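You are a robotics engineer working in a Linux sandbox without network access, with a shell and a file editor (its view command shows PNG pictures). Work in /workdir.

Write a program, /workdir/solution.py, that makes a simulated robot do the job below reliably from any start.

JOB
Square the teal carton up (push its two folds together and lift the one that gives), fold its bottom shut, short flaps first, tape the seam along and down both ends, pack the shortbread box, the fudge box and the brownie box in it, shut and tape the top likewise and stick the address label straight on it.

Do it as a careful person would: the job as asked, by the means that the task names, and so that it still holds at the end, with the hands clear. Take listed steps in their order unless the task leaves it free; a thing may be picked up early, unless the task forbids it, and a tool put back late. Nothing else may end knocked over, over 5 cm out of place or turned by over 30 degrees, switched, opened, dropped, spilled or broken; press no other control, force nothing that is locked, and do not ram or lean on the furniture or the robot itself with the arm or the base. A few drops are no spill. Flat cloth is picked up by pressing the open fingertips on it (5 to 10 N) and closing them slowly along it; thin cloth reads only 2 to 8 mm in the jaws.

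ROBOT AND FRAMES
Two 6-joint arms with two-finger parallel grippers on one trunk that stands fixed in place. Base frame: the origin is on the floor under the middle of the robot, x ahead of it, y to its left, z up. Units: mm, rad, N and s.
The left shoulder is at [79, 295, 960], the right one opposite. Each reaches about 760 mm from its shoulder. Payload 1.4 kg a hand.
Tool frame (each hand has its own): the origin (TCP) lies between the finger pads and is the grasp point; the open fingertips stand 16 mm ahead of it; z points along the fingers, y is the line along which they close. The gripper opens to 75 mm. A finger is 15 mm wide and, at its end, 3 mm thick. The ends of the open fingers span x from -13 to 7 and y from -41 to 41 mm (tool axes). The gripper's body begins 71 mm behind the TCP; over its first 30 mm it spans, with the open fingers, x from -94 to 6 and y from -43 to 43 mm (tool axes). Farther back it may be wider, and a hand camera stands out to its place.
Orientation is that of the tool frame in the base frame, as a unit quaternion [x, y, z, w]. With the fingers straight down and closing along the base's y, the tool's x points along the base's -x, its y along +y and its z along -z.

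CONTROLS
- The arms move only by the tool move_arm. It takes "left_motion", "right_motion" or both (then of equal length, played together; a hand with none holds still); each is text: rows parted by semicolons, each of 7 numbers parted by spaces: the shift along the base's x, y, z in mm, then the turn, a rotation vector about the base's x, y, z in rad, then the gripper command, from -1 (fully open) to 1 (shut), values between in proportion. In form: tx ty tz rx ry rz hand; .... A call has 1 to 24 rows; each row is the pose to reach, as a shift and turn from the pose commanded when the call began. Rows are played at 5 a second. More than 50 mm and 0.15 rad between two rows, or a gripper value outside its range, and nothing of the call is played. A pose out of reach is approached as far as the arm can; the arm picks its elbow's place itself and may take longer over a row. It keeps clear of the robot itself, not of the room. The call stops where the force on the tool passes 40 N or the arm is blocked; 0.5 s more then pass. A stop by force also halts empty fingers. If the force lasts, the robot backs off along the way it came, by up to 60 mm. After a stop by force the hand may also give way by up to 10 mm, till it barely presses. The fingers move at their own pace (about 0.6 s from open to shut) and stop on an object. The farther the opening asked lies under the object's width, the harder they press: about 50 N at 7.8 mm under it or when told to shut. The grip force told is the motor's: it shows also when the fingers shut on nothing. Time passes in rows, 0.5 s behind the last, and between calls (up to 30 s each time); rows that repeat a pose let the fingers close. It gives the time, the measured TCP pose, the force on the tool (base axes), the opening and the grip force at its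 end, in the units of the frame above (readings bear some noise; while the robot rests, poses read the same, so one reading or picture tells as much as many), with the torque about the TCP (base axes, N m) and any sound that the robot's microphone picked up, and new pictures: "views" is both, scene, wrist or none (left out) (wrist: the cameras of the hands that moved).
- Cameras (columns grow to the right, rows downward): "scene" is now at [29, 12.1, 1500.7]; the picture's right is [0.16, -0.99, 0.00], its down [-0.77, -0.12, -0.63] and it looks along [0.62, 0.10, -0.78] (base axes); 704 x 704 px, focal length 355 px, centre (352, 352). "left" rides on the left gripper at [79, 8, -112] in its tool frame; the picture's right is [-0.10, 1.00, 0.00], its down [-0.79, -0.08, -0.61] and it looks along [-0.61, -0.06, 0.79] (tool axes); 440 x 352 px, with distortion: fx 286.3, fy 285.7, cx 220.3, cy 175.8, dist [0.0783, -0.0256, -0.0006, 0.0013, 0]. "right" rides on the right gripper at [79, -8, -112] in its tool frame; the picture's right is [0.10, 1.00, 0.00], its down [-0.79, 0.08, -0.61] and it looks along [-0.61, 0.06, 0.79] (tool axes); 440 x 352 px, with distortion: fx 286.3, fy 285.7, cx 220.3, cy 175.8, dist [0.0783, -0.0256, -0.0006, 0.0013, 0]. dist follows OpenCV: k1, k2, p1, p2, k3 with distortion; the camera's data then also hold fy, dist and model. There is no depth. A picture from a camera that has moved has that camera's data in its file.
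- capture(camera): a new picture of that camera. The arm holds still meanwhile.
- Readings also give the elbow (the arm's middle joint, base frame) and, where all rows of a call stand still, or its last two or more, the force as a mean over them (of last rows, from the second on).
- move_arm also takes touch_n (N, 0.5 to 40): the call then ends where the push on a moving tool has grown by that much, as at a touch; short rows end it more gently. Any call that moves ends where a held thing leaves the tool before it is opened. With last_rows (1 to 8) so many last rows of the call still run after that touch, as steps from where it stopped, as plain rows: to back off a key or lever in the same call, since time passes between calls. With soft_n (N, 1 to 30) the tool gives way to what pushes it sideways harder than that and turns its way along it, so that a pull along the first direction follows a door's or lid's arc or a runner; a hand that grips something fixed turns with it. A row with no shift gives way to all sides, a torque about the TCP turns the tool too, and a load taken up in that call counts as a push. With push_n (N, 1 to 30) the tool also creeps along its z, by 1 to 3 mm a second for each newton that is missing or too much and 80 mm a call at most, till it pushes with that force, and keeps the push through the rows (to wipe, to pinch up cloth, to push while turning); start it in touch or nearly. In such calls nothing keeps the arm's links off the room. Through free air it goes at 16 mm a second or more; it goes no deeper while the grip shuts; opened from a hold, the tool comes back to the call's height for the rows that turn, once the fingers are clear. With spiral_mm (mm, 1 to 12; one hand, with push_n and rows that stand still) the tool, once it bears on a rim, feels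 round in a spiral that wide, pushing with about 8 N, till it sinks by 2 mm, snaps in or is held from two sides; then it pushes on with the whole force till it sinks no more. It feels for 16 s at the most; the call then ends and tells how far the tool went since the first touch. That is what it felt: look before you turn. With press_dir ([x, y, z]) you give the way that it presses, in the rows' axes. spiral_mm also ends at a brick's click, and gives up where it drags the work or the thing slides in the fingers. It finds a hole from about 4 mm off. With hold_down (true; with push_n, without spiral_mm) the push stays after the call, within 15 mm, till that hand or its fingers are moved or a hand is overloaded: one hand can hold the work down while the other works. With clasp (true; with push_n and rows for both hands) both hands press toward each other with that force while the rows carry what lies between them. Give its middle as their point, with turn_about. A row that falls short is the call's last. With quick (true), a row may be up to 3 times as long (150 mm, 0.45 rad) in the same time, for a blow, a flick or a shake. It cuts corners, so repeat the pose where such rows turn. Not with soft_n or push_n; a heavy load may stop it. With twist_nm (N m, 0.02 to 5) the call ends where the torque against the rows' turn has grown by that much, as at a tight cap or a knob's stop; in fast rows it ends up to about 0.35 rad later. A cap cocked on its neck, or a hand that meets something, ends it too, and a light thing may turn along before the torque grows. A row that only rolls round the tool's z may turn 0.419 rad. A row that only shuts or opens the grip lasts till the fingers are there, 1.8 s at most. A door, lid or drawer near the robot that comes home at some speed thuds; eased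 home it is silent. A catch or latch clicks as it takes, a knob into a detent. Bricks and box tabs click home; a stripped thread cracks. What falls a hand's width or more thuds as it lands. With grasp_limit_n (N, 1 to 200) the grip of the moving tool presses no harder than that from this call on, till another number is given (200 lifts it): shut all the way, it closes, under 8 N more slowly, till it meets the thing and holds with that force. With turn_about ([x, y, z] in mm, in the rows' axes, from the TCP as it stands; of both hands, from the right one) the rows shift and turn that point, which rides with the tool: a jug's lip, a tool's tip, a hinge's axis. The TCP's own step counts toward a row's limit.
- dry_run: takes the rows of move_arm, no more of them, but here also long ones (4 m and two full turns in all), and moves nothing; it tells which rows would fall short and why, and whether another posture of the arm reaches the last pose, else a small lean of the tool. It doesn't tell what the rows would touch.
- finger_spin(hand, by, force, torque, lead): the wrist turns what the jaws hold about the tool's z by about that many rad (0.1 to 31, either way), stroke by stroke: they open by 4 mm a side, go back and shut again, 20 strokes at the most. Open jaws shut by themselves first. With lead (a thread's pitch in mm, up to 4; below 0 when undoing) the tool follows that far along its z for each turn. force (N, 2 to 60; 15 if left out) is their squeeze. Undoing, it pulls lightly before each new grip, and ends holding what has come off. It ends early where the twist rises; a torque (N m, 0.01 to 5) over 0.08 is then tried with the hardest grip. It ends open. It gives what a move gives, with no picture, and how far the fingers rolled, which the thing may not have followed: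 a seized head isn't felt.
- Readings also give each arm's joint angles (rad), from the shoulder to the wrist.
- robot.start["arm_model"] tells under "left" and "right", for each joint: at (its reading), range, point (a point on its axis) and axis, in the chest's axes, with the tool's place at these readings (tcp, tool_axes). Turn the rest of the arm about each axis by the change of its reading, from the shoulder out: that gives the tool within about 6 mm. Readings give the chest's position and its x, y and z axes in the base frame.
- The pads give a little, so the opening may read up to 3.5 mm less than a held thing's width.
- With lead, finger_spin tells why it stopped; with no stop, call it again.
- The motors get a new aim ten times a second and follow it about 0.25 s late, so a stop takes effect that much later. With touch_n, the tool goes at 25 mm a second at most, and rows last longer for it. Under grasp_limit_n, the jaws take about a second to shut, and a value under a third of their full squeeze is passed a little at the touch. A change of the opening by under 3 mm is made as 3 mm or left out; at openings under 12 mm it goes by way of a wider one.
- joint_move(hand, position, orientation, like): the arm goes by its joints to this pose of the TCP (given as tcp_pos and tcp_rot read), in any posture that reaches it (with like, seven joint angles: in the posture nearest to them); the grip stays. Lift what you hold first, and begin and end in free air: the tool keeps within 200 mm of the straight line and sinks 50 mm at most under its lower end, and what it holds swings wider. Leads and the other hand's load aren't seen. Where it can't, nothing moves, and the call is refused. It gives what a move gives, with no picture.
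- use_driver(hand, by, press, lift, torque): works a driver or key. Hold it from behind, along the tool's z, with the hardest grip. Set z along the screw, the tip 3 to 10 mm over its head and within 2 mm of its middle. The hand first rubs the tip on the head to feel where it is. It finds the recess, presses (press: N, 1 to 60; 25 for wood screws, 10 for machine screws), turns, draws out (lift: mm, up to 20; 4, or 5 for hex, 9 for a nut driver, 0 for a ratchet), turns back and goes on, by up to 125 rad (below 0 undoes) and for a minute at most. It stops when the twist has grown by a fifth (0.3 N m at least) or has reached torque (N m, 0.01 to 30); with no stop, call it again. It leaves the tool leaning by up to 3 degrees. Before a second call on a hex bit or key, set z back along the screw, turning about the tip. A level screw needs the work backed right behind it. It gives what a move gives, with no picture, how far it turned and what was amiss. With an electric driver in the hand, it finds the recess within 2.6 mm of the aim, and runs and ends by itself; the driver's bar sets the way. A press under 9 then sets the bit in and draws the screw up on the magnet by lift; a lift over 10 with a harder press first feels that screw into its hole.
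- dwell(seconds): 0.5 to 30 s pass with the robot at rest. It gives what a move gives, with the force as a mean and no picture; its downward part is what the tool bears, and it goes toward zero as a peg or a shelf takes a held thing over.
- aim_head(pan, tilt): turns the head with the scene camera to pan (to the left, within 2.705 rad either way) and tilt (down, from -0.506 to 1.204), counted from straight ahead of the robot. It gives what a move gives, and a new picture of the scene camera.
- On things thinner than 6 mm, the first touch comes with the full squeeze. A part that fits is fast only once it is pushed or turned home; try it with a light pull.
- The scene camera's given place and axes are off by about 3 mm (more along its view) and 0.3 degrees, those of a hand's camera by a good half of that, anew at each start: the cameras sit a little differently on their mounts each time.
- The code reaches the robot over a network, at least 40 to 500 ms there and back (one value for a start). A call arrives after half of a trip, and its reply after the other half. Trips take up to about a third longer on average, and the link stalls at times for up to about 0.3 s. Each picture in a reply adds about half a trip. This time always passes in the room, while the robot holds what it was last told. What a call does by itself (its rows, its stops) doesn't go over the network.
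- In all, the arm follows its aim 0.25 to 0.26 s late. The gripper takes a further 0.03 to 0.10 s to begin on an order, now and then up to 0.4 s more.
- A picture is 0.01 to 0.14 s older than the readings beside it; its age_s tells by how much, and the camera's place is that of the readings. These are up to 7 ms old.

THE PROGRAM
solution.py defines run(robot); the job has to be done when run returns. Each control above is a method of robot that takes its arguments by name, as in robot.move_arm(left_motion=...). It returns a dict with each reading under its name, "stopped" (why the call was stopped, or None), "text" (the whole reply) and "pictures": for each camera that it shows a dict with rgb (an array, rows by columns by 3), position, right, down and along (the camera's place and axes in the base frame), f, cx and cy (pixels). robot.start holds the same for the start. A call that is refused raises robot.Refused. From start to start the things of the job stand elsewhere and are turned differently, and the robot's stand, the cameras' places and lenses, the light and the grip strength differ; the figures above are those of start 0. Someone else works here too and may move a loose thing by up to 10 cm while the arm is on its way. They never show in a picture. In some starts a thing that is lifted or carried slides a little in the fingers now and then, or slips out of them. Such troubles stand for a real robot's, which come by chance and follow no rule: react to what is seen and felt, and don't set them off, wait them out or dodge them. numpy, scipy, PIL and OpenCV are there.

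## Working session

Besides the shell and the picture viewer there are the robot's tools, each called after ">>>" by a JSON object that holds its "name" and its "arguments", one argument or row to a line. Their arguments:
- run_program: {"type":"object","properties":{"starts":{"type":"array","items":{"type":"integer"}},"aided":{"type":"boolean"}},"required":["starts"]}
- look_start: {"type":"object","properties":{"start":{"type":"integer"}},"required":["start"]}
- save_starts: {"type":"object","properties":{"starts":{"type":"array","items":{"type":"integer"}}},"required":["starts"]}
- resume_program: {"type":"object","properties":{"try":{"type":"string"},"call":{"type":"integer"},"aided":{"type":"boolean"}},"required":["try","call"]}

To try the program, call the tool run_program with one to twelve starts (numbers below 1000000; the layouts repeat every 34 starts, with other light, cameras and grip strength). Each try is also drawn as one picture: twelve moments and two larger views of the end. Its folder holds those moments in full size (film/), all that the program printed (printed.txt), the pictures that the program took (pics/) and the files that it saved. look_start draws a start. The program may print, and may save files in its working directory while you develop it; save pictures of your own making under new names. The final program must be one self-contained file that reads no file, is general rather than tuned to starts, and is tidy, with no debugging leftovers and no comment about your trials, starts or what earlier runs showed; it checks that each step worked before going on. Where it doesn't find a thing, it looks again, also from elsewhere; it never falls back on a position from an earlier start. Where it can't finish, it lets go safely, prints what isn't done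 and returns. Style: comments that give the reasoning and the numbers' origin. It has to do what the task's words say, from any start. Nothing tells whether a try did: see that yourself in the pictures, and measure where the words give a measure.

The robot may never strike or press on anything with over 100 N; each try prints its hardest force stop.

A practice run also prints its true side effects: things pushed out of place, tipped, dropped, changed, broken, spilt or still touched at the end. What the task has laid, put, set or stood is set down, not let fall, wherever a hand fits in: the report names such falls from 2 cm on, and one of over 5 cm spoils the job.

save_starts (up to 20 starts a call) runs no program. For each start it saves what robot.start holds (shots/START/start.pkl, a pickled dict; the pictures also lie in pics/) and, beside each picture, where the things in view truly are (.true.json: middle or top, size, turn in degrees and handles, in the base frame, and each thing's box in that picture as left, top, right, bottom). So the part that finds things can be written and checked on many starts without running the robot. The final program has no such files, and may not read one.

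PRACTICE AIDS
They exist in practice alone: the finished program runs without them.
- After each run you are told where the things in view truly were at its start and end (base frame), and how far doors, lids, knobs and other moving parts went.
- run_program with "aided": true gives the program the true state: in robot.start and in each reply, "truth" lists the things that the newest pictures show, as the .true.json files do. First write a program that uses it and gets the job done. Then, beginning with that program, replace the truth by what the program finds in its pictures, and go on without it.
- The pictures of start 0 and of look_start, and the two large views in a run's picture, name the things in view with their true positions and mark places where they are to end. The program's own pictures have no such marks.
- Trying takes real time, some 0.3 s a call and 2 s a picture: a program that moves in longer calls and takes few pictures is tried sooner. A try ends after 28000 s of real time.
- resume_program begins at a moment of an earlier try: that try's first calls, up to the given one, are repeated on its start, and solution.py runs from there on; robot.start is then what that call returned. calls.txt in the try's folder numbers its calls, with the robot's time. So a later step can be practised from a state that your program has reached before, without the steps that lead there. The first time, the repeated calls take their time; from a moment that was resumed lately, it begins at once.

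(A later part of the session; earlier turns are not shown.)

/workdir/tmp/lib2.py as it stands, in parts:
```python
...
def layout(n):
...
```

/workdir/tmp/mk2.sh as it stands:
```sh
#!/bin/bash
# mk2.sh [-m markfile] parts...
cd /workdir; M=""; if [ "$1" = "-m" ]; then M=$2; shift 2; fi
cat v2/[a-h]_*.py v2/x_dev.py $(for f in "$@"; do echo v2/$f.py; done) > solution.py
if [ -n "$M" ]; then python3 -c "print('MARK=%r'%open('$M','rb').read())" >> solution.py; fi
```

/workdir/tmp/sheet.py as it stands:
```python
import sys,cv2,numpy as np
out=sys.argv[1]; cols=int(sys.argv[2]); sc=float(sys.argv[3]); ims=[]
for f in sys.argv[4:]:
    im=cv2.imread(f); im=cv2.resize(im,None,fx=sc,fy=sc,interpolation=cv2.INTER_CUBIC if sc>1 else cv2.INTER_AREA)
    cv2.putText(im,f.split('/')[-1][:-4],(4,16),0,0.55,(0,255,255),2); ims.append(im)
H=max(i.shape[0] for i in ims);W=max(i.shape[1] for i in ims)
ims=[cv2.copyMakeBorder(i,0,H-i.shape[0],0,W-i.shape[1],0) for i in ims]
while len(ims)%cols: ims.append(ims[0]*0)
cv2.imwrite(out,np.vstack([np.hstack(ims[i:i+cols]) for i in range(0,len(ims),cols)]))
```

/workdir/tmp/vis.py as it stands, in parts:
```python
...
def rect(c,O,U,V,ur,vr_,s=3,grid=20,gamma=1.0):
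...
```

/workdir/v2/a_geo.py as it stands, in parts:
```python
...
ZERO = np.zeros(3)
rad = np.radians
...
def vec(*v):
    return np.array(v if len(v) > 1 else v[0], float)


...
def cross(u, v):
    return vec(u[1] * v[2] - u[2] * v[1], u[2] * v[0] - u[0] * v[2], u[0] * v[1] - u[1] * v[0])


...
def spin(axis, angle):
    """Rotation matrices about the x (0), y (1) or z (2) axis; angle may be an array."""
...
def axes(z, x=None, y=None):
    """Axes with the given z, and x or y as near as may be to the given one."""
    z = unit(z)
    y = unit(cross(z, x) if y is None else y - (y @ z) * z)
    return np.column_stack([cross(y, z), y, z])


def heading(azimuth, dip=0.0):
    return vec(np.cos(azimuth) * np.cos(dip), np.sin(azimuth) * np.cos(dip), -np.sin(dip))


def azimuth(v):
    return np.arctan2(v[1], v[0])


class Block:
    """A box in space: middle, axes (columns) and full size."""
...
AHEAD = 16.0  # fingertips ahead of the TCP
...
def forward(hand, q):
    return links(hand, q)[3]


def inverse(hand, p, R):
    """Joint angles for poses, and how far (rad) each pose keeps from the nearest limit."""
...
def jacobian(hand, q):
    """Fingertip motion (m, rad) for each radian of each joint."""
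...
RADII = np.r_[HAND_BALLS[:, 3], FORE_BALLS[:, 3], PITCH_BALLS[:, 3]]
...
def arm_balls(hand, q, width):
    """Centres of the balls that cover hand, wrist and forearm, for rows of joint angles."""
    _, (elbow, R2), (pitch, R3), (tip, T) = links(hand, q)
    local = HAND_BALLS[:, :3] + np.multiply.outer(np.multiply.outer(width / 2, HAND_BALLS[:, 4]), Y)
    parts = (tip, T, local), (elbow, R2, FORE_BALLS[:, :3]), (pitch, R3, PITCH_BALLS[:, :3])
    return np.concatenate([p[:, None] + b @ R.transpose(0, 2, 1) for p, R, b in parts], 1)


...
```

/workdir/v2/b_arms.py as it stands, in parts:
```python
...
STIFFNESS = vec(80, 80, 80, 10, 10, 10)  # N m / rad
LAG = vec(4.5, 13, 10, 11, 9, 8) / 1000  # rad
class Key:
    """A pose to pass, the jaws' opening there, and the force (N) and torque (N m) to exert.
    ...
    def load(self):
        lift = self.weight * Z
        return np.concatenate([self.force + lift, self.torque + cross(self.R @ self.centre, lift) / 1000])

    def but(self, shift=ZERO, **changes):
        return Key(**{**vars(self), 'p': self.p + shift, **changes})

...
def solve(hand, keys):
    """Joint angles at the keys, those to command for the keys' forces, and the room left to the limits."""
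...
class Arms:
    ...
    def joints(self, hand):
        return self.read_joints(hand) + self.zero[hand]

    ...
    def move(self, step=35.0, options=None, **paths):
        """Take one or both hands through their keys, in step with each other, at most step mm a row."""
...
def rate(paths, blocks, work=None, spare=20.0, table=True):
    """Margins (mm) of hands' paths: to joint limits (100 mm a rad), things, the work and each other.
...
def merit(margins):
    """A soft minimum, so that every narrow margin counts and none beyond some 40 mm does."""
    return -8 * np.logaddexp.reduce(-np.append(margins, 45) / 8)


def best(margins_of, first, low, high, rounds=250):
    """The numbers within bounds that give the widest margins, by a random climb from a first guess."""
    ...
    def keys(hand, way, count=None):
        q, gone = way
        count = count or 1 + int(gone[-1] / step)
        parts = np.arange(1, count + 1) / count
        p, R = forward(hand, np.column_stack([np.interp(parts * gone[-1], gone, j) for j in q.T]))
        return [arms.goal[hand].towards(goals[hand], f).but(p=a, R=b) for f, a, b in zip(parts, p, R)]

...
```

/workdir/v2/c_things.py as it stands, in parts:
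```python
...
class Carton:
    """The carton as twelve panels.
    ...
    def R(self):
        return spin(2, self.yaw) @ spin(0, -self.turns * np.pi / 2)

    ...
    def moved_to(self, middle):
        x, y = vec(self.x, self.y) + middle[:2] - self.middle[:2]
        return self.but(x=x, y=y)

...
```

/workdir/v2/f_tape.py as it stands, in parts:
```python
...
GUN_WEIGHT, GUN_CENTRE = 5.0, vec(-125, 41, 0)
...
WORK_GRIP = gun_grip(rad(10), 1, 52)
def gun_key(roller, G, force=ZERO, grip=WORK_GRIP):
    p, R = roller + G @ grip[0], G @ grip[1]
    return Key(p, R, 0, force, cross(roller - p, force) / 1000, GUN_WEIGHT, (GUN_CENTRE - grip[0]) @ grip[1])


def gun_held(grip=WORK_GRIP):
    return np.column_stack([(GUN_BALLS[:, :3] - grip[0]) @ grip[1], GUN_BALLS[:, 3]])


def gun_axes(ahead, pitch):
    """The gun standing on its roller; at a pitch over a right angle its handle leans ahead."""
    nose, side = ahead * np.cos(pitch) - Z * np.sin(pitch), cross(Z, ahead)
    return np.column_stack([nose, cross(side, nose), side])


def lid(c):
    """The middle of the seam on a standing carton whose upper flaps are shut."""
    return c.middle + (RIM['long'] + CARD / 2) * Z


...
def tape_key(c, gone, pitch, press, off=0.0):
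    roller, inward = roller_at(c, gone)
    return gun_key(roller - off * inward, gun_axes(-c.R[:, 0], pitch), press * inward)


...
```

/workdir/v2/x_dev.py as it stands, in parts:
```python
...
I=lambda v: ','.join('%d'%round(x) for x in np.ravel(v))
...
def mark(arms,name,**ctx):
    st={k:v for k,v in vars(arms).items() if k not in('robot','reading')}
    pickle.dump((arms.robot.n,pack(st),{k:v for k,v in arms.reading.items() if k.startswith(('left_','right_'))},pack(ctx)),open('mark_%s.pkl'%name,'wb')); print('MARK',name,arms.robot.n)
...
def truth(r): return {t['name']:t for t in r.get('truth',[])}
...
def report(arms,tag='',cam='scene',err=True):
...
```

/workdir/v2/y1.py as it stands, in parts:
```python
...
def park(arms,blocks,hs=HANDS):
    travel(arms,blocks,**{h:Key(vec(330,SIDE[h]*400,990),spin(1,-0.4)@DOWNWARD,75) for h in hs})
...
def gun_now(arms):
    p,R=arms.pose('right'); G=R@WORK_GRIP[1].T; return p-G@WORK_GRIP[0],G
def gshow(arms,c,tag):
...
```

>>> {"name": "resume_program", "arguments": {
  "try": "048_start24",
  "call": 149,
  "aided": true
}}

```text
start 24: the program ran to its end; ended at 363 s after 23 calls; force stops 0; side effects: oc gun is still touched; picture: runs/049_start24/film.png
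truly, at the start (base frame, mm): teal carton middle [475.0, -55.0, 742.0], turned -90.0 degrees; shortbread box middle [335.0, 226.0, 759.0], turned 105.0 degrees; teal carton inside top [430.0, -55.0, 818.0], turned -90.0 degrees; fudge box middle [483.0, 241.0, 756.0], turned 157.0 degrees; brownie box middle [641.0, -105.0, 758.0], turned -86.0 degrees; address label middle [593.0, 195.0, 815.0], turned -90.0 degrees; teal carton back bottom flap middle [386.0, -205.0, 751.0], turned to 0.0 degrees (shut 90.0, open 0.0); teal carton front bottom flap middle [386.0, -55.0, 742.0], turned to 0.0 degrees (shut 90.0, open 0.0); teal carton left bottom flap middle [390.0, -25.0, 748.0], turned to 0.0 degrees (shut 90.0, open 0.0); teal carton back wall middle [475.0, -205.0, 751.0], turned to 178.0 degrees (shut 90.0, open 0.0); swirl lollipop middle [448.0, 408.0, 779.0], turned -90.0 degrees; peppermint stick middle [401.0, 408.0, 772.0], turned 0.0 degrees; teal carton left wall middle [475.0, -25.0, 748.0], turned to 2.0 degrees (shut 90.0, open 0.0); teal carton back top flap middle [564.0, -205.0, 751.0], turned to 0.0 degrees (shut 90.0, open 0.0); green-dotted tree biscuit middle [555.0, 386.0, 783.0], turned 0.0 degrees; label feeder middle [631.0, 195.0, 777.0], turned -90.0 degrees
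truly, at the end (base frame, mm): teal carton middle [534.0, -91.0, 866.0], turned 95.0 degrees; shortbread box middle [335.0, 226.0, 759.0], turned 105.0 degrees; brownie box middle [643.0, -105.0, 758.0], turned -89.0 degrees; address label middle [593.0, 195.0, 815.0], turned -90.0 degrees; red tape gun middle [455.0, -306.0, 1105.0], turned 70.0 degrees; teal carton right wall middle [448.0, 10.0, 866.0], turned to 89.2 degrees (shut 90.0, open 0.0); teal carton right bottom flap middle [451.0, -28.0, 913.0], turned to 90.5 degrees (shut 90.0, open 0.0); teal carton right top flap middle [448.0, 10.0, 782.0], turned to 0.3 degrees (shut 90.0, open 0.0); label feeder middle [631.0, 195.0, 777.0], turned -90.0 degrees; teal carton back bottom flap middle [419.0, -99.0, 917.0], turned to 90.3 degrees (shut 90.0, open 0.0); teal carton front bottom flap middle [496.0, -94.0, 917.0], turned to 90.4 degrees (shut 90.0, open 0.0); teal carton back wall middle [381.0, -102.0, 866.0], turned to 90.8 degrees (shut 90.0, open 0.0); teal carton back top flap middle [382.0, -102.0, 778.0], turned to 0.7 degrees (shut 90.0, open 0.0); teal carton front top flap middle [534.0, -91.0, 778.0], turned to 1.4 degrees (shut 90.0, open 0.0)
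truly, parts that move: teal carton back bottom flap turns from 90 (shut) to 0 (open) degrees: 0 at the start, 0 to 90.4 on the way, 90.3 at the end; teal carton front bottom flap turns from 90 (shut) to 0 (open) degrees: 0 at the start, 0 to 90.4 on the way, 90.4 at the end; teal carton left bottom flap turns from 90 (shut) to 0 (open) degrees: 0 at the start, 0 to 92.1 on the way, 92 at the end; teal carton back wall turns from 90 (shut) to 0 (open) degrees: 178 at the start, 90.8 to 178 on the way, 90.8 at the end; teal carton left wall turns from 90 (shut) to 0 (open) degrees: 2 at the start, 2 to 89.2 on the way, 89.2 at the end; teal carton back top flap turns from 90 (shut) to 0 (open) degrees: 0 at the start, -0.3 to 0.7 on the way, 0.7 at the end; teal carton right bottom flap turns from 90 (shut) to 0 (open) degrees: 91.2 at the start, 90.5 to 91.2 on the way, 90.5 at the end; teal carton right wall turns from 90 (shut) to 0 (open) degrees: 89.2 at the start, 89.2 to 89.2 on the way, 89.2 at the end
['heard: rip, rip, rip']
end roller 96,-2,18 err -4,-2,6 -1,0,-1  L e-2,-2,-1 f-0.7,0.9,2.2 R e0,-5,6 f0.4,0.8,-1.9 # bbf=90 fbf=90 rbf=91 | 534,-65,867 y94 t90
     handle 3,-6,6 ctr 2,-4,-2
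MARK end 153
['heard: snap']
corner roller 105,1,-5 err -15,1,8 0,2,-2  L e-2,-2,-1 f-0.7,1.0,2.3 R e2,-11,6 f-0.0,0.1,3.2 # bbf=90 fbf=90 rbf=90 | 533,-87,866 y95 t90
     handle 4,-9,6 ctr 2,-8,-2
[]
down roller 106,1,-39 err -14,1,8 0,2,-2  L e-2,-2,-1 f-0.7,1.0,2.3 R e1,-11,7 f0.4,0.1,2.9 # bbf=90 fbf=90 rbf=90 | 533,-87,866 y95 t90
     handle 3,-8,6 ctr 3,-6,-2
MARK down 159
[]
tilt roller 115,-4,-41 err -5,-4,7 -1,0,-1  L e-2,-2,-2 f-0.6,0.9,2.0 R e2,-5,7 f-0.6,-0.9,3.0 # bbf=90 fbf=90 rbf=90 | 534,-90,866 y95 t90
     handle 5,-7,8 ctr 4,-6,1
[]
tilt roller 150,-13,-24 err 15,-13,24 -3,-3,0  L e-2,-2,-2 f-0.7,0.9,2.2 R e3,5,21 f1.3,0.2,1.7 # bbf=90 fbf=90 rbf=90 | 534,-91,866 y95 t90
     handle 6,-2,8 ctr 5,-1,1
away roller 179,-7,63 err 3,-4,10 -1,-1,0  L e-2,-2,-2 f-0.7,0.9,2.2 R e1,-1,9 f-1.0,-0.3,4.3 # bbf=90 fbf=90 rbf=90 | 534,-91,866 y95 t90
     handle 6,-2,6 ctr 6,-1,-1
away roller -166,19,59 err -2,-4,7 -1,0,0  L e-3,-2,-3 f-0.7,1.0,2.4 R e0,-2,7 f2.3,0.4,3.3 # lbf=92 rbf=90 | 534,-91,866 y95 t90
     handle 4,2,5 ctr 3,0,-1
```

```bash
cd /workdir; python3 tmp/sheet.py tmp/s.png 3 1.0 $(ls runs/049_start24/pics/*_left.png | tail -7 | sed -n '1,3p;5p;7p'); python3 - <<'E'
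import cv2,glob
a=cv2.imread('/workdir/tmp/s.png'); f=sorted(glob.glob('/workdir/runs/049_start24/pics/*_scene.png'))[-2]
a[352:,880:]=cv2.resize(cv2.imread(f)[250:426,310:530],(440,352),interpolation=cv2.INTER_CUBIC); cv2.imwrite('/workdir/tmp/s.png',a)
E
tail -30 runs/049_start24/calls.txt | cut -c1-200
```

```text
143 325.2 s capture
144 327.7 s move_arm
145 327.8 s capture
146 329.7 s move_arm
147 330.5 s move_arm
148 330.6 s capture
149 330.7 s capture
150 332.2 s move_arm
151 335.8 s move_arm
152 335.8 s capture
153 336.0 s capture
154 340.5 s move_arm
155 340.6 s capture
156 340.7 s capture
157 342.8 s move_arm
158 342.9 s capture
159 343.1 s capture
160 347.9 s move_arm
161 348.0 s capture
162 348.2 s capture
163 353.1 s move_arm
164 353.2 s capture
165 353.4 s capture
166 356.2 s move_arm
167 356.3 s capture
168 356.5 s capture
169 360.0 s move_arm
170 360.1 s capture
171 360.3 s capture
172 362.5 s aim_head
```

View /workdir/tmp/s.png

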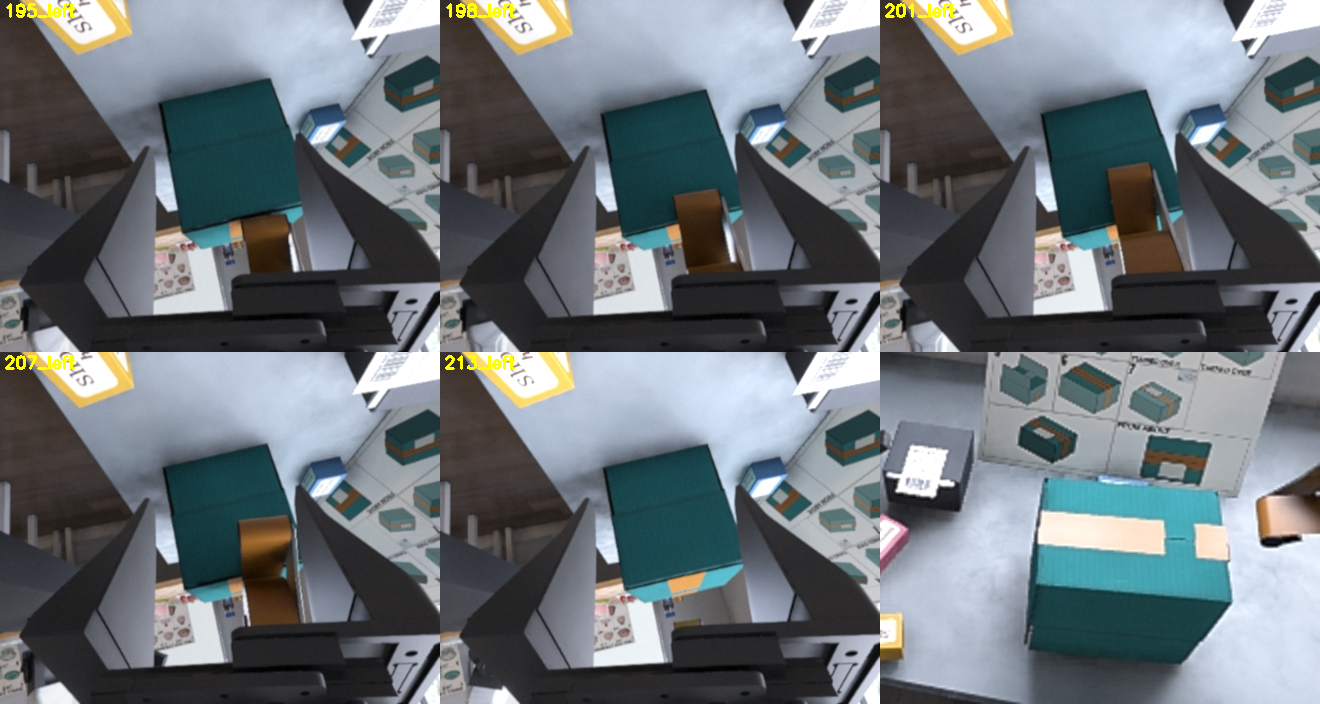

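```bash
cd /workdir; cat >> v2/y1.py <<'E'
def heard(arms): return ' '.join(l[7:] for l in arms.reading['text'].splitlines() if l.startswith('heard'))
def gstep(arms,c,g,p,f,o=0,step=8,**kw):
    arms.move(right=tape_key(c,g,rad(p),f,o),step=step,**kw); r,G=gun_now(arms); F=axes(Z,x=-c.R[:,0])
    print('%d/%d/%.1f: %s [%s]'%(g,p,f,I((r-lid(c))@F),heard(arms)),end='  ')
E
cat > v2/r5.py <<'E'
def main(arms,ctx):
    things=ctx['things']; c=ctx['c']; print(arms.reading.keys())
    for a in [(-175,70,0),(-175,70,2),(-175,70,3.5),(-160,70,3.5),(-145,70,3.5),(-130,70,3.5),(-122,70,3.5),(-116,70,4),(-108,70,5),(-95,70,6),(-80,70,6),(-65,70,6),(-50,70,6),(-50,85,6),(-50,100,6),(-35,100,6),(-20,100,6),(-20,115,6),(-20,115,3),(-10,115,3),(-10,115,1.5),(0,115,1.5),(0,115,0),(0,115,0,5),(0,115,0,10),(0,115,0,20),(0,115,0,40)]: gstep(arms,c,*a)
    arms.move(right=tape_key(c,-175,rad(70),0,60).but(120*Z)); gshow(arms,c,'off'); arms.robot.capture(camera='left')
E
tmp/mk2.sh -m runs/046_start24/mark_gun.pkl y1 r5; python3 tmp/fake2.py 24 | tail -1
```

```text
sim 39 s, cpu 0 s
```

>>> {"name": "resume_program", "arguments": {
  "try": "046_start24",
  "call": 126,
  "aided": true
}}

```text
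start 24: the program ran to its end; ended at 331 s after 19 calls; force stops 0; side effects: oc carton back bottom is still touched; oc carton front bottom is still touched; oc gun is still touched; picture: runs/050_start24/film.png
truly, at the start (base frame, mm): teal carton middle [475.0, -55.0, 742.0], turned -90.0 degrees; shortbread box middle [335.0, 226.0, 759.0], turned 105.0 degrees; teal carton inside top [430.0, -55.0, 818.0], turned -90.0 degrees; fudge box middle [483.0, 241.0, 756.0], turned 157.0 degrees; brownie box middle [641.0, -105.0, 758.0], turned -86.0 degrees; address label middle [593.0, 195.0, 815.0], turned -90.0 degrees; teal carton back bottom flap middle [386.0, -205.0, 751.0], turned to 0.0 degrees (shut 90.0, open 0.0); teal carton front bottom flap middle [386.0, -55.0, 742.0], turned to 0.0 degrees (shut 90.0, open 0.0); teal carton left bottom flap middle [390.0, -25.0, 748.0], turned to 0.0 degrees (shut 90.0, open 0.0); teal carton back wall middle [475.0, -205.0, 751.0], turned to 178.0 degrees (shut 90.0, open 0.0); swirl lollipop middle [448.0, 408.0, 779.0], turned -90.0 degrees; peppermint stick middle [401.0, 408.0, 772.0], turned 0.0 degrees; teal carton left wall middle [475.0, -25.0, 748.0], turned to 2.0 degrees (shut 90.0, open 0.0); teal carton back top flap middle [564.0, -205.0, 751.0], turned to 0.0 degrees (shut 90.0, open 0.0); green-dotted tree biscuit middle [555.0, 386.0, 783.0], turned 0.0 degrees; label feeder middle [631.0, 195.0, 777.0], turned -90.0 degrees
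truly, at the end (base frame, mm): teal carton middle [536.0, -70.0, 866.0], turned 94.0 degrees; teal carton inside top [459.0, -76.0, 911.0], turned 94.0 degrees; teal carton right bottom flap middle [453.0, -7.0, 913.0], turned to 90.7 degrees (shut 90.0, open 0.0); teal carton back bottom flap middle [420.0, -77.0, 917.0], turned to 90.0 degrees (shut 90.0, open 0.0); red tape gun middle [444.0, -154.0, 1042.0], turned -98.0 degrees; teal carton front bottom flap middle [498.0, -73.0, 917.0], turned to 90.4 degrees (shut 90.0, open 0.0); teal carton right wall middle [451.0, 32.0, 866.0], turned to 89.2 degrees (shut 90.0, open 0.0); teal carton back wall middle [382.0, -80.0, 867.0], turned to 90.8 degrees (shut 90.0, open 0.0); teal carton left bottom flap middle [465.0, -143.0, 912.0], turned to 92.1 degrees (shut 90.0, open 0.0); teal carton left wall middle [467.0, -181.0, 867.0], turned to 89.2 degrees (shut 90.0, open 0.0); carton leaflet middle [789.0, -80.0, 873.0], turned -90.0 degrees
truly, parts that move: teal carton back bottom flap turns from 90 (shut) to 0 (open) degrees: 0 at the start, 0 to 90 on the way, 90 at the end; teal carton front bottom flap turns from 90 (shut) to 0 (open) degrees: 0 at the start, 0 to 90.4 on the way, 90.4 at the end; teal carton left bottom flap turns from 90 (shut) to 0 (open) degrees: 0 at the start, 0 to 92.1 on the way, 92.1 at the end; teal carton back wall turns from 90 (shut) to 0 (open) degrees: 178 at the start, 90.8 to 178 on the way, 90.8 at the end; teal carton left wall turns from 90 (shut) to 0 (open) degrees: 2 at the start, 2 to 89.2 on the way, 89.2 at the end; teal carton back top flap turns from 90 (shut) to 0 (open) degrees: 0 at the start, -0.4 to 0 on the way, -0.4 at the end; teal carton right bottom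 flap turns from 90 (shut) to 0 (open) degrees: 90.5 at the start, 90.5 to 90.7 on the way, 90.7 at the end; teal carton right wall turns from 90 (shut) to 0 (open) degrees: 89.2 at the start, 89.2 to 89.2 on the way, 89.2 at the end
dict_keys(['left_tcp_pos', 'left_tcp_rot', 'left_force', 'left_ft_torque', 'left_grip_width', 'left_finger_force', 'left_joint angles', 'left_elbow', 'right_tcp_pos', 'right_tcp_rot', 'right_force', 'right_ft_torque', 'right_grip_width', 'right_finger_force', 'right_joint angles', 'right_elbow', 'left_mean force', 'right_mean force', 'stopped', 'text', 'clock', 'chest position', 'chest axes', 'head pan, tilt', 'taken', 'truth', 'pictures', 'arm_model'])
-175/70/0.0: -125,-11,-39 []  -175/70/2.0: -124,-10,-38 []  -175/70/3.5: -123,-10,-38 []  -160/70/3.5: -123,-5,-32 [rip]  -145/70/3.5: -123,-5,-17 []  -130/70/3.5: -123,-5,0 [rip]  -122/70/3.5: -114,-1,9 []  -116/70/4.0: -114,1,9 [rip]  -108/70/5.0: -125,9,-6 []  -95/70/6.0: -124,27,-29 []  -80/70/6.0: -123,28,-38 []  -65/70/6.0: -123,29,-44 []  -50/70/6.0: -122,30,-49 []  -50/85/6.0: -122,49,-47 []  -50/100/6.0: -124,51,-36 [snap]  -35/100/6.0: -123,52,-34 []  -20/100/6.0: -121,53,-32 []  TROUBLE right hand out of reach, approached as far as the arm can: row 7 (row 7: the arm would meet the other arm; short by 3.0 mm and 0.017 rad) [996, 1103, 1099, 316, 344]
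```

```bash
cd /workdir; cat >> v2/y1.py <<'E'
def gkey(c,x,z,p,fx=0,fz=0,y=0):
    s=-c.R[:,0]; return gun_key(lid(c)+x*s+z*Z+y*cross(Z,s),gun_axes(s,rad(p)),fx*s+fz*Z)
def gs(arms,c,*a,step=8,**kw):
    arms.move(right=gkey(c,*a),step=step,**kw); r,G=gun_now(arms); F=axes(Z,x=-c.R[:,0])
    print('%s: %s p%.0f [%s]'%('/'.join('%g'%v for v in a),I((r-lid(c))@F),np.degrees(np.arctan2(-G[2,0],G[:,0]@F[:,0])),heard(arms)),end=' | ')
E
cat > v2/r5.py <<'E'
def main(arms,ctx):
    things=ctx['things']; c=ctx['c']
    for a in [(-135,-50,85),(-120,-50,85,1),(-120,-50,85,3),(-120,-25,85,3,1),(-120,0,85,3,1),(-116,9,85,3,0),(-105,13,85,2,-1),(-90,12,85,1,-4),(-70,12,85,1,-5),(-50,12,85,1,-5)]: gs(arms,c,*a)
    k=arms.goal['left'].but(force=ZERO); arms.move(left=[k,k.but(30*Z)],step=8)
    look=Key(lid(c)+vec(-40,290,20),axes(heading(rad(-70),rad(55)),y=X),75)
    arms.move(left=[k.but(30*Z+100*Y),look]); report(arms,'left off'); mark(arms,'free',c=c,things=things)
    for p in (92,99,106,113,120,127): gs(arms,c,-50,12,p,0,-5)
    for x in (-30,-10): gs(arms,c,x,12,127,1,-5)
    for p in (115,103,91): gs(arms,c,-10,12,p,0,-5)
    for x,f in ((10,5),(30,2.5),(50,1.2)): gs(arms,c,x,12,91,1,-f)
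    for z in (12,18,25,35,50,80): gs(arms,c,50,z,91,0,0)
    arms.move(right=gkey(c,-200,100,80)); gshow(arms,c,'off'); arms.robot.capture(camera='left')
E
tmp/mk2.sh -m runs/046_start24/mark_gun.pkl y1 r5; python3 tmp/fake2.py 24 | tail -1
```

```text
sim 54 s, cpu 0 s
```

>>> {"name": "resume_program", "arguments": {
  "try": "046_start24",
  "call": 126,
  "aided": true
}}

```text
start 24: the program ran to its end; ended at 358 s after 37 calls; force stops 0; side effects: oc gun is still touched; picture: runs/051_start24/film.png
truly, at the start (base frame, mm): teal carton middle [475.0, -55.0, 742.0], turned -90.0 degrees; shortbread box middle [335.0, 226.0, 759.0], turned 105.0 degrees; teal carton inside top [430.0, -55.0, 818.0], turned -90.0 degrees; fudge box middle [483.0, 241.0, 756.0], turned 157.0 degrees; brownie box middle [641.0, -105.0, 758.0], turned -86.0 degrees; address label middle [593.0, 195.0, 815.0], turned -90.0 degrees; teal carton back bottom flap middle [386.0, -205.0, 751.0], turned to 0.0 degrees (shut 90.0, open 0.0); teal carton front bottom flap middle [386.0, -55.0, 742.0], turned to 0.0 degrees (shut 90.0, open 0.0); teal carton left bottom flap middle [390.0, -25.0, 748.0], turned to 0.0 degrees (shut 90.0, open 0.0); teal carton back wall middle [475.0, -205.0, 751.0], turned to 178.0 degrees (shut 90.0, open 0.0); swirl lollipop middle [448.0, 408.0, 779.0], turned -90.0 degrees; peppermint stick middle [401.0, 408.0, 772.0], turned 0.0 degrees; teal carton left wall middle [475.0, -25.0, 748.0], turned to 2.0 degrees (shut 90.0, open 0.0); teal carton back top flap middle [564.0, -205.0, 751.0], turned to 0.0 degrees (shut 90.0, open 0.0); green-dotted tree biscuit middle [555.0, 386.0, 783.0], turned 0.0 degrees;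 label feeder middle [631.0, 195.0, 777.0], turned -90.0 degrees
truly, at the end (base frame, mm): teal carton middle [534.0, -71.0, 866.0], turned 94.0 degrees; shortbread box middle [335.0, 226.0, 759.0], turned 105.0 degrees; teal carton inside top [457.0, -77.0, 911.0], turned 94.0 degrees; brownie box middle [643.0, -105.0, 758.0], turned -89.0 degrees; address label middle [593.0, 195.0, 815.0], turned -90.0 degrees; red tape gun middle [481.0, -345.0, 1145.0], turned 72.0 degrees; teal carton right wall middle [449.0, 30.0, 866.0], turned to 89.2 degrees (shut 90.0, open 0.0); teal carton right bottom flap middle [451.0, -8.0, 913.0], turned to 90.0 degrees (shut 90.0, open 0.0); teal carton right top flap middle [449.0, 30.0, 782.0], turned to 0.3 degrees (shut 90.0, open 0.0); label feeder middle [631.0, 195.0, 777.0], turned -90.0 degrees; teal carton back bottom flap middle [419.0, -78.0, 917.0], turned to 90.3 degrees (shut 90.0, open 0.0); teal carton front bottom flap middle [496.0, -74.0, 917.0], turned to 90.3 degrees (shut 90.0, open 0.0); teal carton back wall middle [380.0, -81.0, 866.0], turned to 90.8 degrees (shut 90.0, open 0.0); teal carton back top flap middle [381.0, -81.0, 778.0], turned to 0.8 degrees (shut 90.0, open 0.0); teal carton front top flap middle [533.0, -71.0, 778.0], turned to 2.0 degrees (shut 90.0, open 0.0)
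truly, parts that move: teal carton back bottom flap turns from 90 (shut) to 0 (open) degrees: 0 at the start, 0 to 90.4 on the way, 90.3 at the end; teal carton front bottom flap turns from 90 (shut) to 0 (open) degrees: 0 at the start, 0 to 90.4 on the way, 90.3 at the end; teal carton left bottom flap turns from 90 (shut) to 0 (open) degrees: 0 at the start, 0 to 92.1 on the way, 92.1 at the end; teal carton back wall turns from 90 (shut) to 0 (open) degrees: 178 at the start, 90.8 to 178 on the way, 90.8 at the end; teal carton left wall turns from 90 (shut) to 0 (open) degrees: 2 at the start, 2 to 89.2 on the way, 89.2 at the end; teal carton back top flap turns from 90 (shut) to 0 (open) degrees: 0 at the start, -0.2 to 0.8 on the way, 0.8 at the end; teal carton right bottom flap turns from 90 (shut) to 0 (open) degrees: 90.5 at the start, 90 to 91.1 on the way, 90 at the end; teal carton right wall turns from 90 (shut) to 0 (open) degrees: 89.2 at the start, 89.2 to 89.2 on the way, 89.2 at the end
-135/-50/85: -134,-5,-44 p85 [] | -120/-50/85/1: -125,-6,-44 p85 [] | -120/-50/85/3: -124,-6,-44 p85 [rip] | -120/-25/85/3/1: -124,-11,-14 p85 [rip] | -120/0/85/3/1: -92,-12,25 p81 [] | -116/9/85/3/0: -83,-2,22 p80 [] | -105/13/85/2/-1: -81,3,18 p81 [] | -90/12/85/1/-4: -78,-1,14 p83 [snap, rip] | -70/12/85/1/-5: -60,-3,15 p83 [] | -50/12/85/1/-5: -43,-1,14 p84 [rip] | left off L e0,0,1 f0.1,-0.1,0.0 R e-1,5,2 f0.2,0.1,-0.7 # bbf=90 fbf=90 lbf=92 lw=89 rbf=90 | 535,-71,866 y94 t90
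MARK free 139
-50/12/92/0/-5: -44,-2,14 p91 [rip] | -50/12/99/0/-5: -43,-2,15 p98 [] | -50/12/106/0/-5: -44,-5,17 p105 [rip] | -50/12/113/0/-5: -43,-6,18 p111 [] | -50/12/120/0/-5: -41,-6,18 p118 [] | -50/12/127/0/-5: -42,-6,18 p125 [] | -30/12/127/1/-5: -22,-5,18 p125 [] | -10/12/127/1/-5: -1,-5,18 p125 [] | -10/12/115/0/-5: -5,-5,18 p114 [] | -10/12/103/0/-5: -7,-4,16 p102 [] | -10/12/91/0/-5: -9,-5,16 p91 [rip] | 10/12/91/1/-5: 20,-3,15 p90 [rip] | 30/12/91/1/-2.5: 42,-3,16 p89 [] | 50/12/91/1/-1.2: 63,-3,18 p89 [] | 50/12/91/0/0: 58,-4,17 p90 [] | 50/18/91/0/0: 56,-4,23 p90 [] | 50/25/91/0/0: 56,-2,28 p90 [] | 50/35/91/0/0: 57,-3,41 p90 [] | 50/50/91/0/0: 55,-3,54 p90 [] | 50/80/91/0/0: 56,-4,87 p90 [] | off roller -200,-2,99 err 0,-2,-1 -1,0,0  L e0,0,0 f0.2,-0.1,-0.2 R e0,1,0 f-2.8,-0.2,5.0 # rbf=90 | 534,-71,866 y94 t90
     handle 3,4,4 ctr 3,1,-2
```

```bash
cd /workdir; python3 - <<'E'
import sys; sys.path.insert(0,'tmp'); from vis import *; import glob
out=[]
for run,mid,yaw in (('049',(458,-96.5,918.5),-85),('051',(457.5,-76,918.5),-86)):
    f=sorted(glob.glob('runs/%s_start24/pics/*_scene.png'%run))[-2]; c=load(f); a=np.radians(yaw); s=-np.array([np.cos(a),np.sin(a),0]); n=np.cross([0,0,1],s)
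    out.append(rect(c,mid,-s,n,(-140,140),(-90,90),s=2.3))
cv2.imwrite('tmp/s.png',np.hstack(out))
E
```

```text
(no output)
```

View /workdir/tmp/s.png

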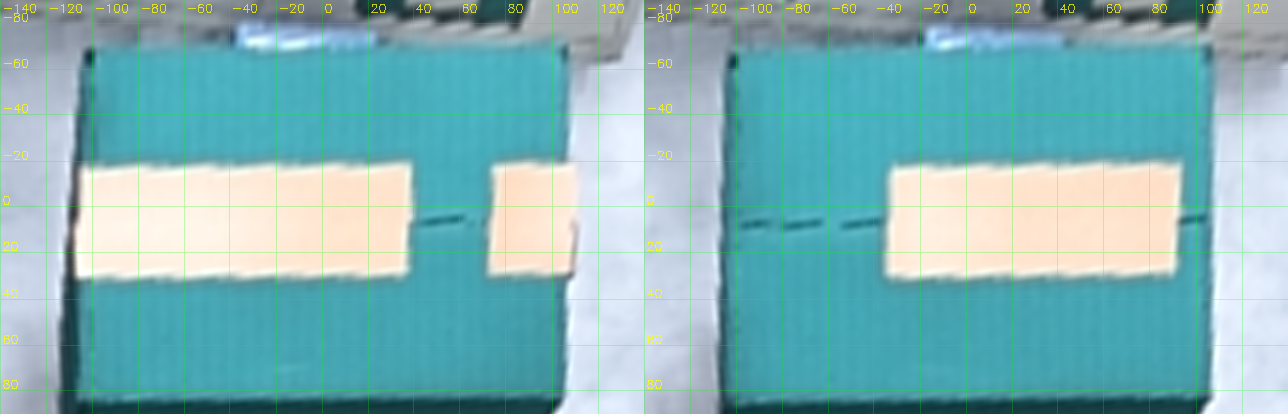

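```bash
cd /workdir; cat > v2/r5.py <<'E'
def main(arms,ctx):
    things=ctx['things']; c=ctx['c']; D=[]
    k=arms.goal['left'].but(force=ZERO); arms.move(left=[k,k.but(60*Z)],step=12); park(arms,things,['left'])
    arms.move(right=gkey(c,-200,0,70)); arms.move(right=gkey(c,-200,110,70))
    seq=[(-200,110,55),(-150,90,85),(-50,90,110),(50,90,125),(150,80,140),(100,140,120),(0,110,95),(-100,130,70)]
    for a in seq+seq[-2::-1]:
        arms.move(right=gkey(c,*a),step=20); p,R=arms.commanded['right']; qc=inverse('right',p+AHEAD*R[:,2],R)[0]
        T=truth(arms.robot.capture(camera='scene')); D.append((a,qc+arms.zero['right'],arms.joints('right'),arms.drift['right'],T.get('red tape gun'),arms.reading['right_force']))
    pickle.dump(D,open('gun.pkl','wb'))
E
tmp/mk2.sh -m runs/046_start24/mark_gun.pkl y1 r5; python3 tmp/fake2.py 24 | tail -2
```

```text
sim 19 s, cpu 0 s
```

>>> {"name": "resume_program", "arguments": {
  "try": "046_start24",
  "call": 126,
  "aided": true
}}

```text
start 24: the program ran to its end; ended at 327 s after 13 calls; force stops 0; side effects: oc gun is still touched; picture: runs/052_start24/film.png
truly, at the start (base frame, mm): teal carton middle [475.0, -55.0, 742.0], turned -90.0 degrees; shortbread box middle [335.0, 226.0, 759.0], turned 105.0 degrees; teal carton inside top [430.0, -55.0, 818.0], turned -90.0 degrees; fudge box middle [483.0, 241.0, 756.0], turned 157.0 degrees; brownie box middle [641.0, -105.0, 758.0], turned -86.0 degrees; address label middle [593.0, 195.0, 815.0], turned -90.0 degrees; teal carton back bottom flap middle [386.0, -205.0, 751.0], turned to 0.0 degrees (shut 90.0, open 0.0); teal carton front bottom flap middle [386.0, -55.0, 742.0], turned to 0.0 degrees (shut 90.0, open 0.0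); teal carton left bottom flap middle [390.0, -25.0, 748.0], turned to 0.0 degrees (shut 90.0, open 0.0); teal carton back wall middle [475.0, -205.0, 751.0], turned to 178.0 degrees (shut 90.0, open 0.0); swirl lollipop middle [448.0, 408.0, 779.0], turned -90.0 degrees; peppermint stick middle [401.0, 408.0, 772.0], turned 0.0 degrees; teal carton left wall middle [475.0, -25.0, 748.0], turned to 2.0 degrees (shut 90.0, open 0.0); teal carton back top flap middle [564.0, -205.0, 751.0], turned to 0.0 degrees (shut 90.0, open 0.0); green-dotted tree biscuit middle [555.0, 386.0, 783.0], turned 0.0 degrees; label feeder middle [631.0, 195.0, 777.0], turned -90.0 degrees
truly, at the end (base frame, mm): teal carton middle [541.0, -79.0, 866.0], turned 94.0 degrees; teal carton inside top [465.0, -84.0, 911.0], turned 94.0 degrees; red tape gun middle [451.0, 23.0, 1149.0], turned -76.0 degrees; teal carton right bottom flap middle [460.0, -15.0, 915.0], turned to 87.8 degrees (shut 90.0, open 0.0); teal carton back bottom flap middle [418.0, -85.0, 940.0], turned to 52.9 degrees (shut 90.0, open 0.0); teal carton front bottom flap middle [511.0, -81.0, 940.0], turned to 53.3 degrees (shut 90.0, open 0.0); teal carton right wall middle [458.0, 23.0, 866.0], turned to 89.1 degrees (shut 90.0, open 0.0); teal carton left bottom flap middle [469.0, -152.0, 912.0], turned to 92.1 degrees (shut 90.0, open 0.0); teal carton back wall middle [388.0, -87.0, 866.0], turned to 90.9 degrees (shut 90.0, open 0.0); teal carton left wall middle [471.0, -190.0, 866.0], turned to 89.1 degrees (shut 90.0, open 0.0)
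truly, parts that move: teal carton back bottom flap turns from 90 (shut) to 0 (open) degrees: 0 at the start, 0 to 90 on the way, 52.9 at the end; teal carton front bottom flap turns from 90 (shut) to 0 (open) degrees: 0 at the start, 0 to 90.4 on the way, 53.3 at the end; teal carton left bottom flap turns from 90 (shut) to 0 (open) degrees: 0 at the start, 0 to 92.1 on the way, 92.1 at the end; teal carton back wall turns from 90 (shut) to 0 (open) degrees: 178 at the start, 90.8 to 178 on the way, 90.9 at the end; teal carton left wall turns from 90 (shut) to 0 (open) degrees: 2 at the start, 2 to 89.2 on the way, 89.1 at the end; teal carton back top flap turns from 90 (shut) to 0 (open) degrees: 0 at the start, -0.1 to 0 on the way, -0.1 at the end; teal carton right bottom flap turns from 90 (shut) to 0 (open) degrees: 90.5 at the start, 87.8 to 90.5 on the way, 87.8 at the end; teal carton right wall turns from 90 (shut) to 0 (open) degrees: 89.2 at the start, 89.1 to 89.2 on the way, 89.1 at the end
TROUBLE a pose is out of the right arm's reach [996, 1112, 313, 293]
```

```bash
cd /workdir; cat > tmp/t.py <<'E'
exec(open('/workdir/tmp/lib2.py').read())
D=pickle.load(open(sorted(glob.glob('/workdir/runs/*/gun.pkl'))[-1],'rb'))
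def res(v):
    o=[]
    for a,qc,q,d,t,F in D:
        p,R=forward('right',q); G=R@WORK_GRIP[1].T; r=p-G@WORK_GRIP[0]
        L=np.r_[v[0]*Z,cross(r+G@v[1:4]-p,v[0]*Z)/1000]
        o.append(((qc-q)-jacobian('right',q)@L/STIFFNESS-d*v[4:10]/1000)*1000)
    return np.r_[np.ravel(o),0.1*(v[1:4]-GUN_CENTRE)]
r=least_squares(res,[5,*GUN_CENTRE,*(LAG*1000)]); print(r.x); print(np.round(r.fun[:-3].reshape(-1,6)).astype(int).T)
for a,qc,q,d,t,F in D[:8]:
    p,R=forward('right',q); G=R@WORK_GRIP[1].T; r=p-G@WORK_GRIP[0]
    if t: print(a,I((vec(t['handles'][0])-r)@G+(235,-29,0)),I((vec(t['centre'])-r)@G+(141,-46,0)),t['yaw'],t['tilt'],t['size'],'%.0f %.0f'%(np.degrees(azimuth(G[:,0])),np.degrees(np.arccos(G[2,2]))))
E
python3 tmp/t.py
```

```text
Traceback (most recent call last):
  File "/workdir/tmp/t.py", line 2, in <module>
    D=pickle.load(open(sorted(glob.glob('/workdir/runs/*/gun.pkl'))[-1],'rb'))
                       ~~~~~~~~~~~~~~~~~~~~~~~~~~~~~~~~~~~~~~~~~~~~^^^^
IndexError: list index out of range
```

```bash
cd /workdir; sed -i 's/seq=\[.*/seq=[(-200,110,55),(-150,90,85),(-50,90,105),(30,85,115),(0,110,95),(-100,130,70),(-250,60,90),(-300,-40,100)]/' v2/r5.py; tmp/mk2.sh -m runs/046_start24/mark_gun.pkl y1 r5; python3 tmp/fake2.py 24 | tail -3
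```

```text
sim 42 s, cpu 0 s
```

>>> {"name": "resume_program", "arguments": {
  "try": "046_start24",
  "call": 126,
  "aided": true
}}

```text
start 24: the program ran to its end; ended at 349 s after 35 calls; force stops 0; side effects: oc gun is still touched; picture: runs/053_start24/film.png
truly, at the start (base frame, mm): teal carton middle [475.0, -55.0, 742.0], turned -90.0 degrees; shortbread box middle [335.0, 226.0, 759.0], turned 105.0 degrees; teal carton inside top [430.0, -55.0, 818.0], turned -90.0 degrees; fudge box middle [483.0, 241.0, 756.0], turned 157.0 degrees; brownie box middle [641.0, -105.0, 758.0], turned -86.0 degrees; address label middle [593.0, 195.0, 815.0], turned -90.0 degrees; teal carton back bottom flap middle [386.0, -205.0, 751.0], turned to 0.0 degrees (shut 90.0, open 0.0); teal carton front bottom flap middle [386.0, -55.0, 742.0], turned to 0.0 degrees (shut 90.0, open 0.0); teal carton left bottom flap middle [390.0, -25.0, 748.0], turned to 0.0 degrees (shut 90.0, open 0.0); teal carton back wall middle [475.0, -205.0, 751.0], turned to 178.0 degrees (shut 90.0, open 0.0); swirl lollipop middle [448.0, 408.0, 779.0], turned -90.0 degrees; peppermint stick middle [401.0, 408.0, 772.0], turned 0.0 degrees; teal carton left wall middle [475.0, -25.0, 748.0], turned to 2.0 degrees (shut 90.0, open 0.0); teal carton back top flap middle [564.0, -205.0, 751.0], turned to 0.0 degrees (shut 90.0, open 0.0); green-dotted tree biscuit middle [555.0, 386.0, 783.0], turned 0.0 degrees; label feeder middle [631.0, 195.0, 777.0], turned -90.0 degrees
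truly, at the end (base frame, mm): teal carton middle [541.0, -79.0, 866.0], turned 94.0 degrees; teal carton inside top [465.0, -84.0, 911.0], turned 94.0 degrees; red tape gun middle [485.0, -396.0, 1116.0], turned 86.0 degrees; teal carton left bottom flap middle [469.0, -152.0, 912.0], turned to 92.1 degrees (shut 90.0, open 0.0); teal carton left wall middle [471.0, -190.0, 866.0], turned to 89.1 degrees (shut 90.0, open 0.0); teal carton front bottom flap middle [511.0, -81.0, 940.0], turned to 53.3 degrees (shut 90.0, open 0.0); teal carton back bottom flap middle [418.0, -85.0, 940.0], turned to 52.9 degrees (shut 90.0, open 0.0); teal carton right wall middle [458.0, 23.0, 866.0], turned to 89.1 degrees (shut 90.0, open 0.0); teal carton back wall middle [388.0, -87.0, 866.0], turned to 90.9 degrees (shut 90.0, open 0.0); teal carton right bottom flap middle [460.0, -15.0, 915.0], turned to 87.8 degrees (shut 90.0, open 0.0)
truly, parts that move: teal carton back bottom flap turns from 90 (shut) to 0 (open) degrees: 0 at the start, 0 to 90 on the way, 52.9 at the end; teal carton front bottom flap turns from 90 (shut) to 0 (open) degrees: 0 at the start, 0 to 90.4 on the way, 53.3 at the end; teal carton left bottom flap turns from 90 (shut) to 0 (open) degrees: 0 at the start, 0 to 92.1 on the way, 92.1 at the end; teal carton back wall turns from 90 (shut) to 0 (open) degrees: 178 at the start, 90.8 to 178 on the way, 90.9 at the end; teal carton left wall turns from 90 (shut) to 0 (open) degrees: 2 at the start, 2 to 89.2 on the way, 89.1 at the end; teal carton back top flap turns from 90 (shut) to 0 (open) degrees: 0 at the start, -0.1 to 0 on the way, -0.1 at the end; teal carton right bottom flap turns from 90 (shut) to 0 (open) degrees: 90.5 at the start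, 87.8 to 90.5 on the way, 87.8 at the end; teal carton right wall turns from 90 (shut) to 0 (open) degrees: 89.2 at the start, 89.1 to 89.2 on the way, 89.1 at the end
```

```bash
cd /workdir; python3 tmp/t.py
```

```text
[   4.59 -139.42   47.14   22.99    1.97   12.24   12.16   11.67    9.38   10.69]
[[ -4   8  -6   3  -2   1   1   2  -3  -3 -10   0  -7  -4   1]
 [ -5   3  -2   7  -4   0  -7   2   2   3   2  -5  -3  -1   0]
 [  7  -6   6  -5   0  -7  11 -12   1  -3  -2  11  10   0   8]
 [ -6   6 -12  -5  10  -2  -3   7   1   7 -10   1  -1  12 -14]
 [  5  -7   7  -6   0   0   2   9   0  10   6   0   7   6  -1]
 [  6   3  -2  -2   0  -4   3   1  -3  -6   0  -6  -3  -2   7]]
(-200, 110, 55) 5,7,4 4,4,-2 86.0 94 [307.0, 125.0, 58.0] 94 91
(-150, 90, 85) 7,1,4 6,-1,-2 53.0 96 [307.0, 125.0, 58.0] 78 92
(-50, 90, 105) 5,-6,6 5,-5,-2 -66.0 95 [307.0, 125.0, 58.0] -83 91
(30, 85, 115) 3,-9,7 2,-7,-2 -73.0 95 [307.0, 125.0, 58.0] -85 90
(0, 110, 95) 6,-7,6 5,-6,-1 -31.0 96 [307.0, 125.0, 58.0] -65 92
(-100, 130, 70) 5,3,4 5,1,-2 80.0 95 [307.0, 125.0, 58.0] 91 91
(-250, 60, 90) 6,0,5 6,-2,-2 16.0 96 [307.0, 125.0, 58.0] -9 91
(-300, -40, 100) 6,-3,6 5,-6,-1 -54.0 95 [307.0, 125.0, 58.0] -80 91
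```

```bash
cd /workdir; sed -i 's/^GUN_WEIGHT, GUN_CENTRE = .*/GUN_WEIGHT, GUN_CENTRE = 4.6, vec(-135, 45, 0)/' v2/f_tape.py; cat > tmp/t.py <<'E'
exec(open('/workdir/tmp/lib2.py').read())
C,B=layout(24); things=[B['leaflet'],B['feeder']]
H=gun_held()
def test(c,pe,rounds=250):
    s=-c.R[:,0]; far=-cross(Z,s)
    K=[tape_key(c,g,rad(p),4) for g,p in ((0,100),(108,pe-10),(135,pe),(180,pe))]
    def margins(v):
        R=axes(heading(v[2],v[3]),y=cross(Z,heading(v[2])))@spin(2,v[4])
        k=Key(lid(c)+v[0]*s+v[1]*far+3*Z,R,0,-11*Z)
        q=solve('left',[k])[0]; b=arm_balls('left',q,np.zeros(1))[0]
        g=min((cdist(a.p+H[:,:3]@a.R.T,b)-RADII-H[:,3:]).min() for a in K)
        return np.r_[rate({'left':[k]*4,'right':K},things,lambda i:[Block(c.middle,c.R,(217,104,157))],25),g]
    out=[]
    for first in ([60,60,c.yaw-0.3,0.9,0],[20,60,c.yaw-0.5,0.8,1.2],[20,60,c.yaw-0.5,0.8,-1.2]):
        v,m=best(margins,first,[-80,45,-2.6,0.35,-2],[95,70,0.5,1.5,2],rounds); out.append((merit(m),v,m))
    _,v,m=max(out,key=lambda o:o[0]); return '%s %s | %s'%(I(v[:2]),I(np.degrees(v[2:])),I(m))
for turns in (1,3):
  for yaw in (-85,-60):
    for x,y in((460,-82),(380,-40)):
        c=Carton(0,0,rad(yaw),turns,rad(90)).moved_to(vec(x,y))
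        for pe in (115,135): print(turns,yaw,x,y,pe,test(c,pe,150))
E
time python3 tmp/t.py
```

```text
1 -85 460 -82 115 95,70 -96,20,-115 | 23,64,145,38,48,41,76,238,88,86,9,27
1 -85 460 -82 135 36,70 26,22,63 | -7,116,181,6,48,28,48,220,100,86,-43,-34
1 -85 380 -40 115 95,55 -72,22,-108 | 57,106,156,34,64,22,33,238,88,86,-9,10
1 -85 380 -40 135 -44,45 15,53,82 | -18,89,209,32,67,11,10,220,100,84,-47,-27
1 -60 460 -82 115 95,70 -99,31,-30 | 50,114,176,38,64,81,76,238,88,85,49,39
1 -60 460 -82 135 95,70 -80,20,-81 | 48,108,177,36,60,60,38,220,100,89,22,12
1 -60 380 -40 115 95,70 -89,38,-78 | 66,107,202,38,73,56,19,238,88,90,48,36
1 -60 380 -40 135 95,70 -94,26,-5 | 44,107,156,39,71,39,-11,220,100,91,28,19
3 -85 460 -82 115 95,70 -84,20,-90 | 44,23,103,37,53,41,70,165,88,89,3,26
3 -85 460 -82 135 11,56 -55,39,68 | 71,100,129,25,3,28,48,146,100,89,-65,-31
3 -85 380 -40 115 95,63 -94,20,-115 | 33,48,72,37,64,22,34,165,88,88,-4,18
3 -85 380 -40 135 95,53 -99,26,-74 | 42,65,114,32,67,11,10,146,100,88,-35,-22
3 -60 460 -82 115 95,70 -99,32,-31 | 53,78,106,39,64,76,75,165,88,88,54,39
3 -60 460 -82 135 95,70 -93,26,-21 | 46,78,85,37,61,60,33,146,100,92,38,31
3 -60 380 -40 115 95,70 -104,35,-31 | 58,109,116,40,78,56,21,165,88,92,55,39
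3 -60 380 -40 135 95,70 -88,29,-55 | 51,108,116,36,73,39,-17,146,100,94,52,36
real	0m13.942s
user	0m14.057s
sys	0m0.052s
```

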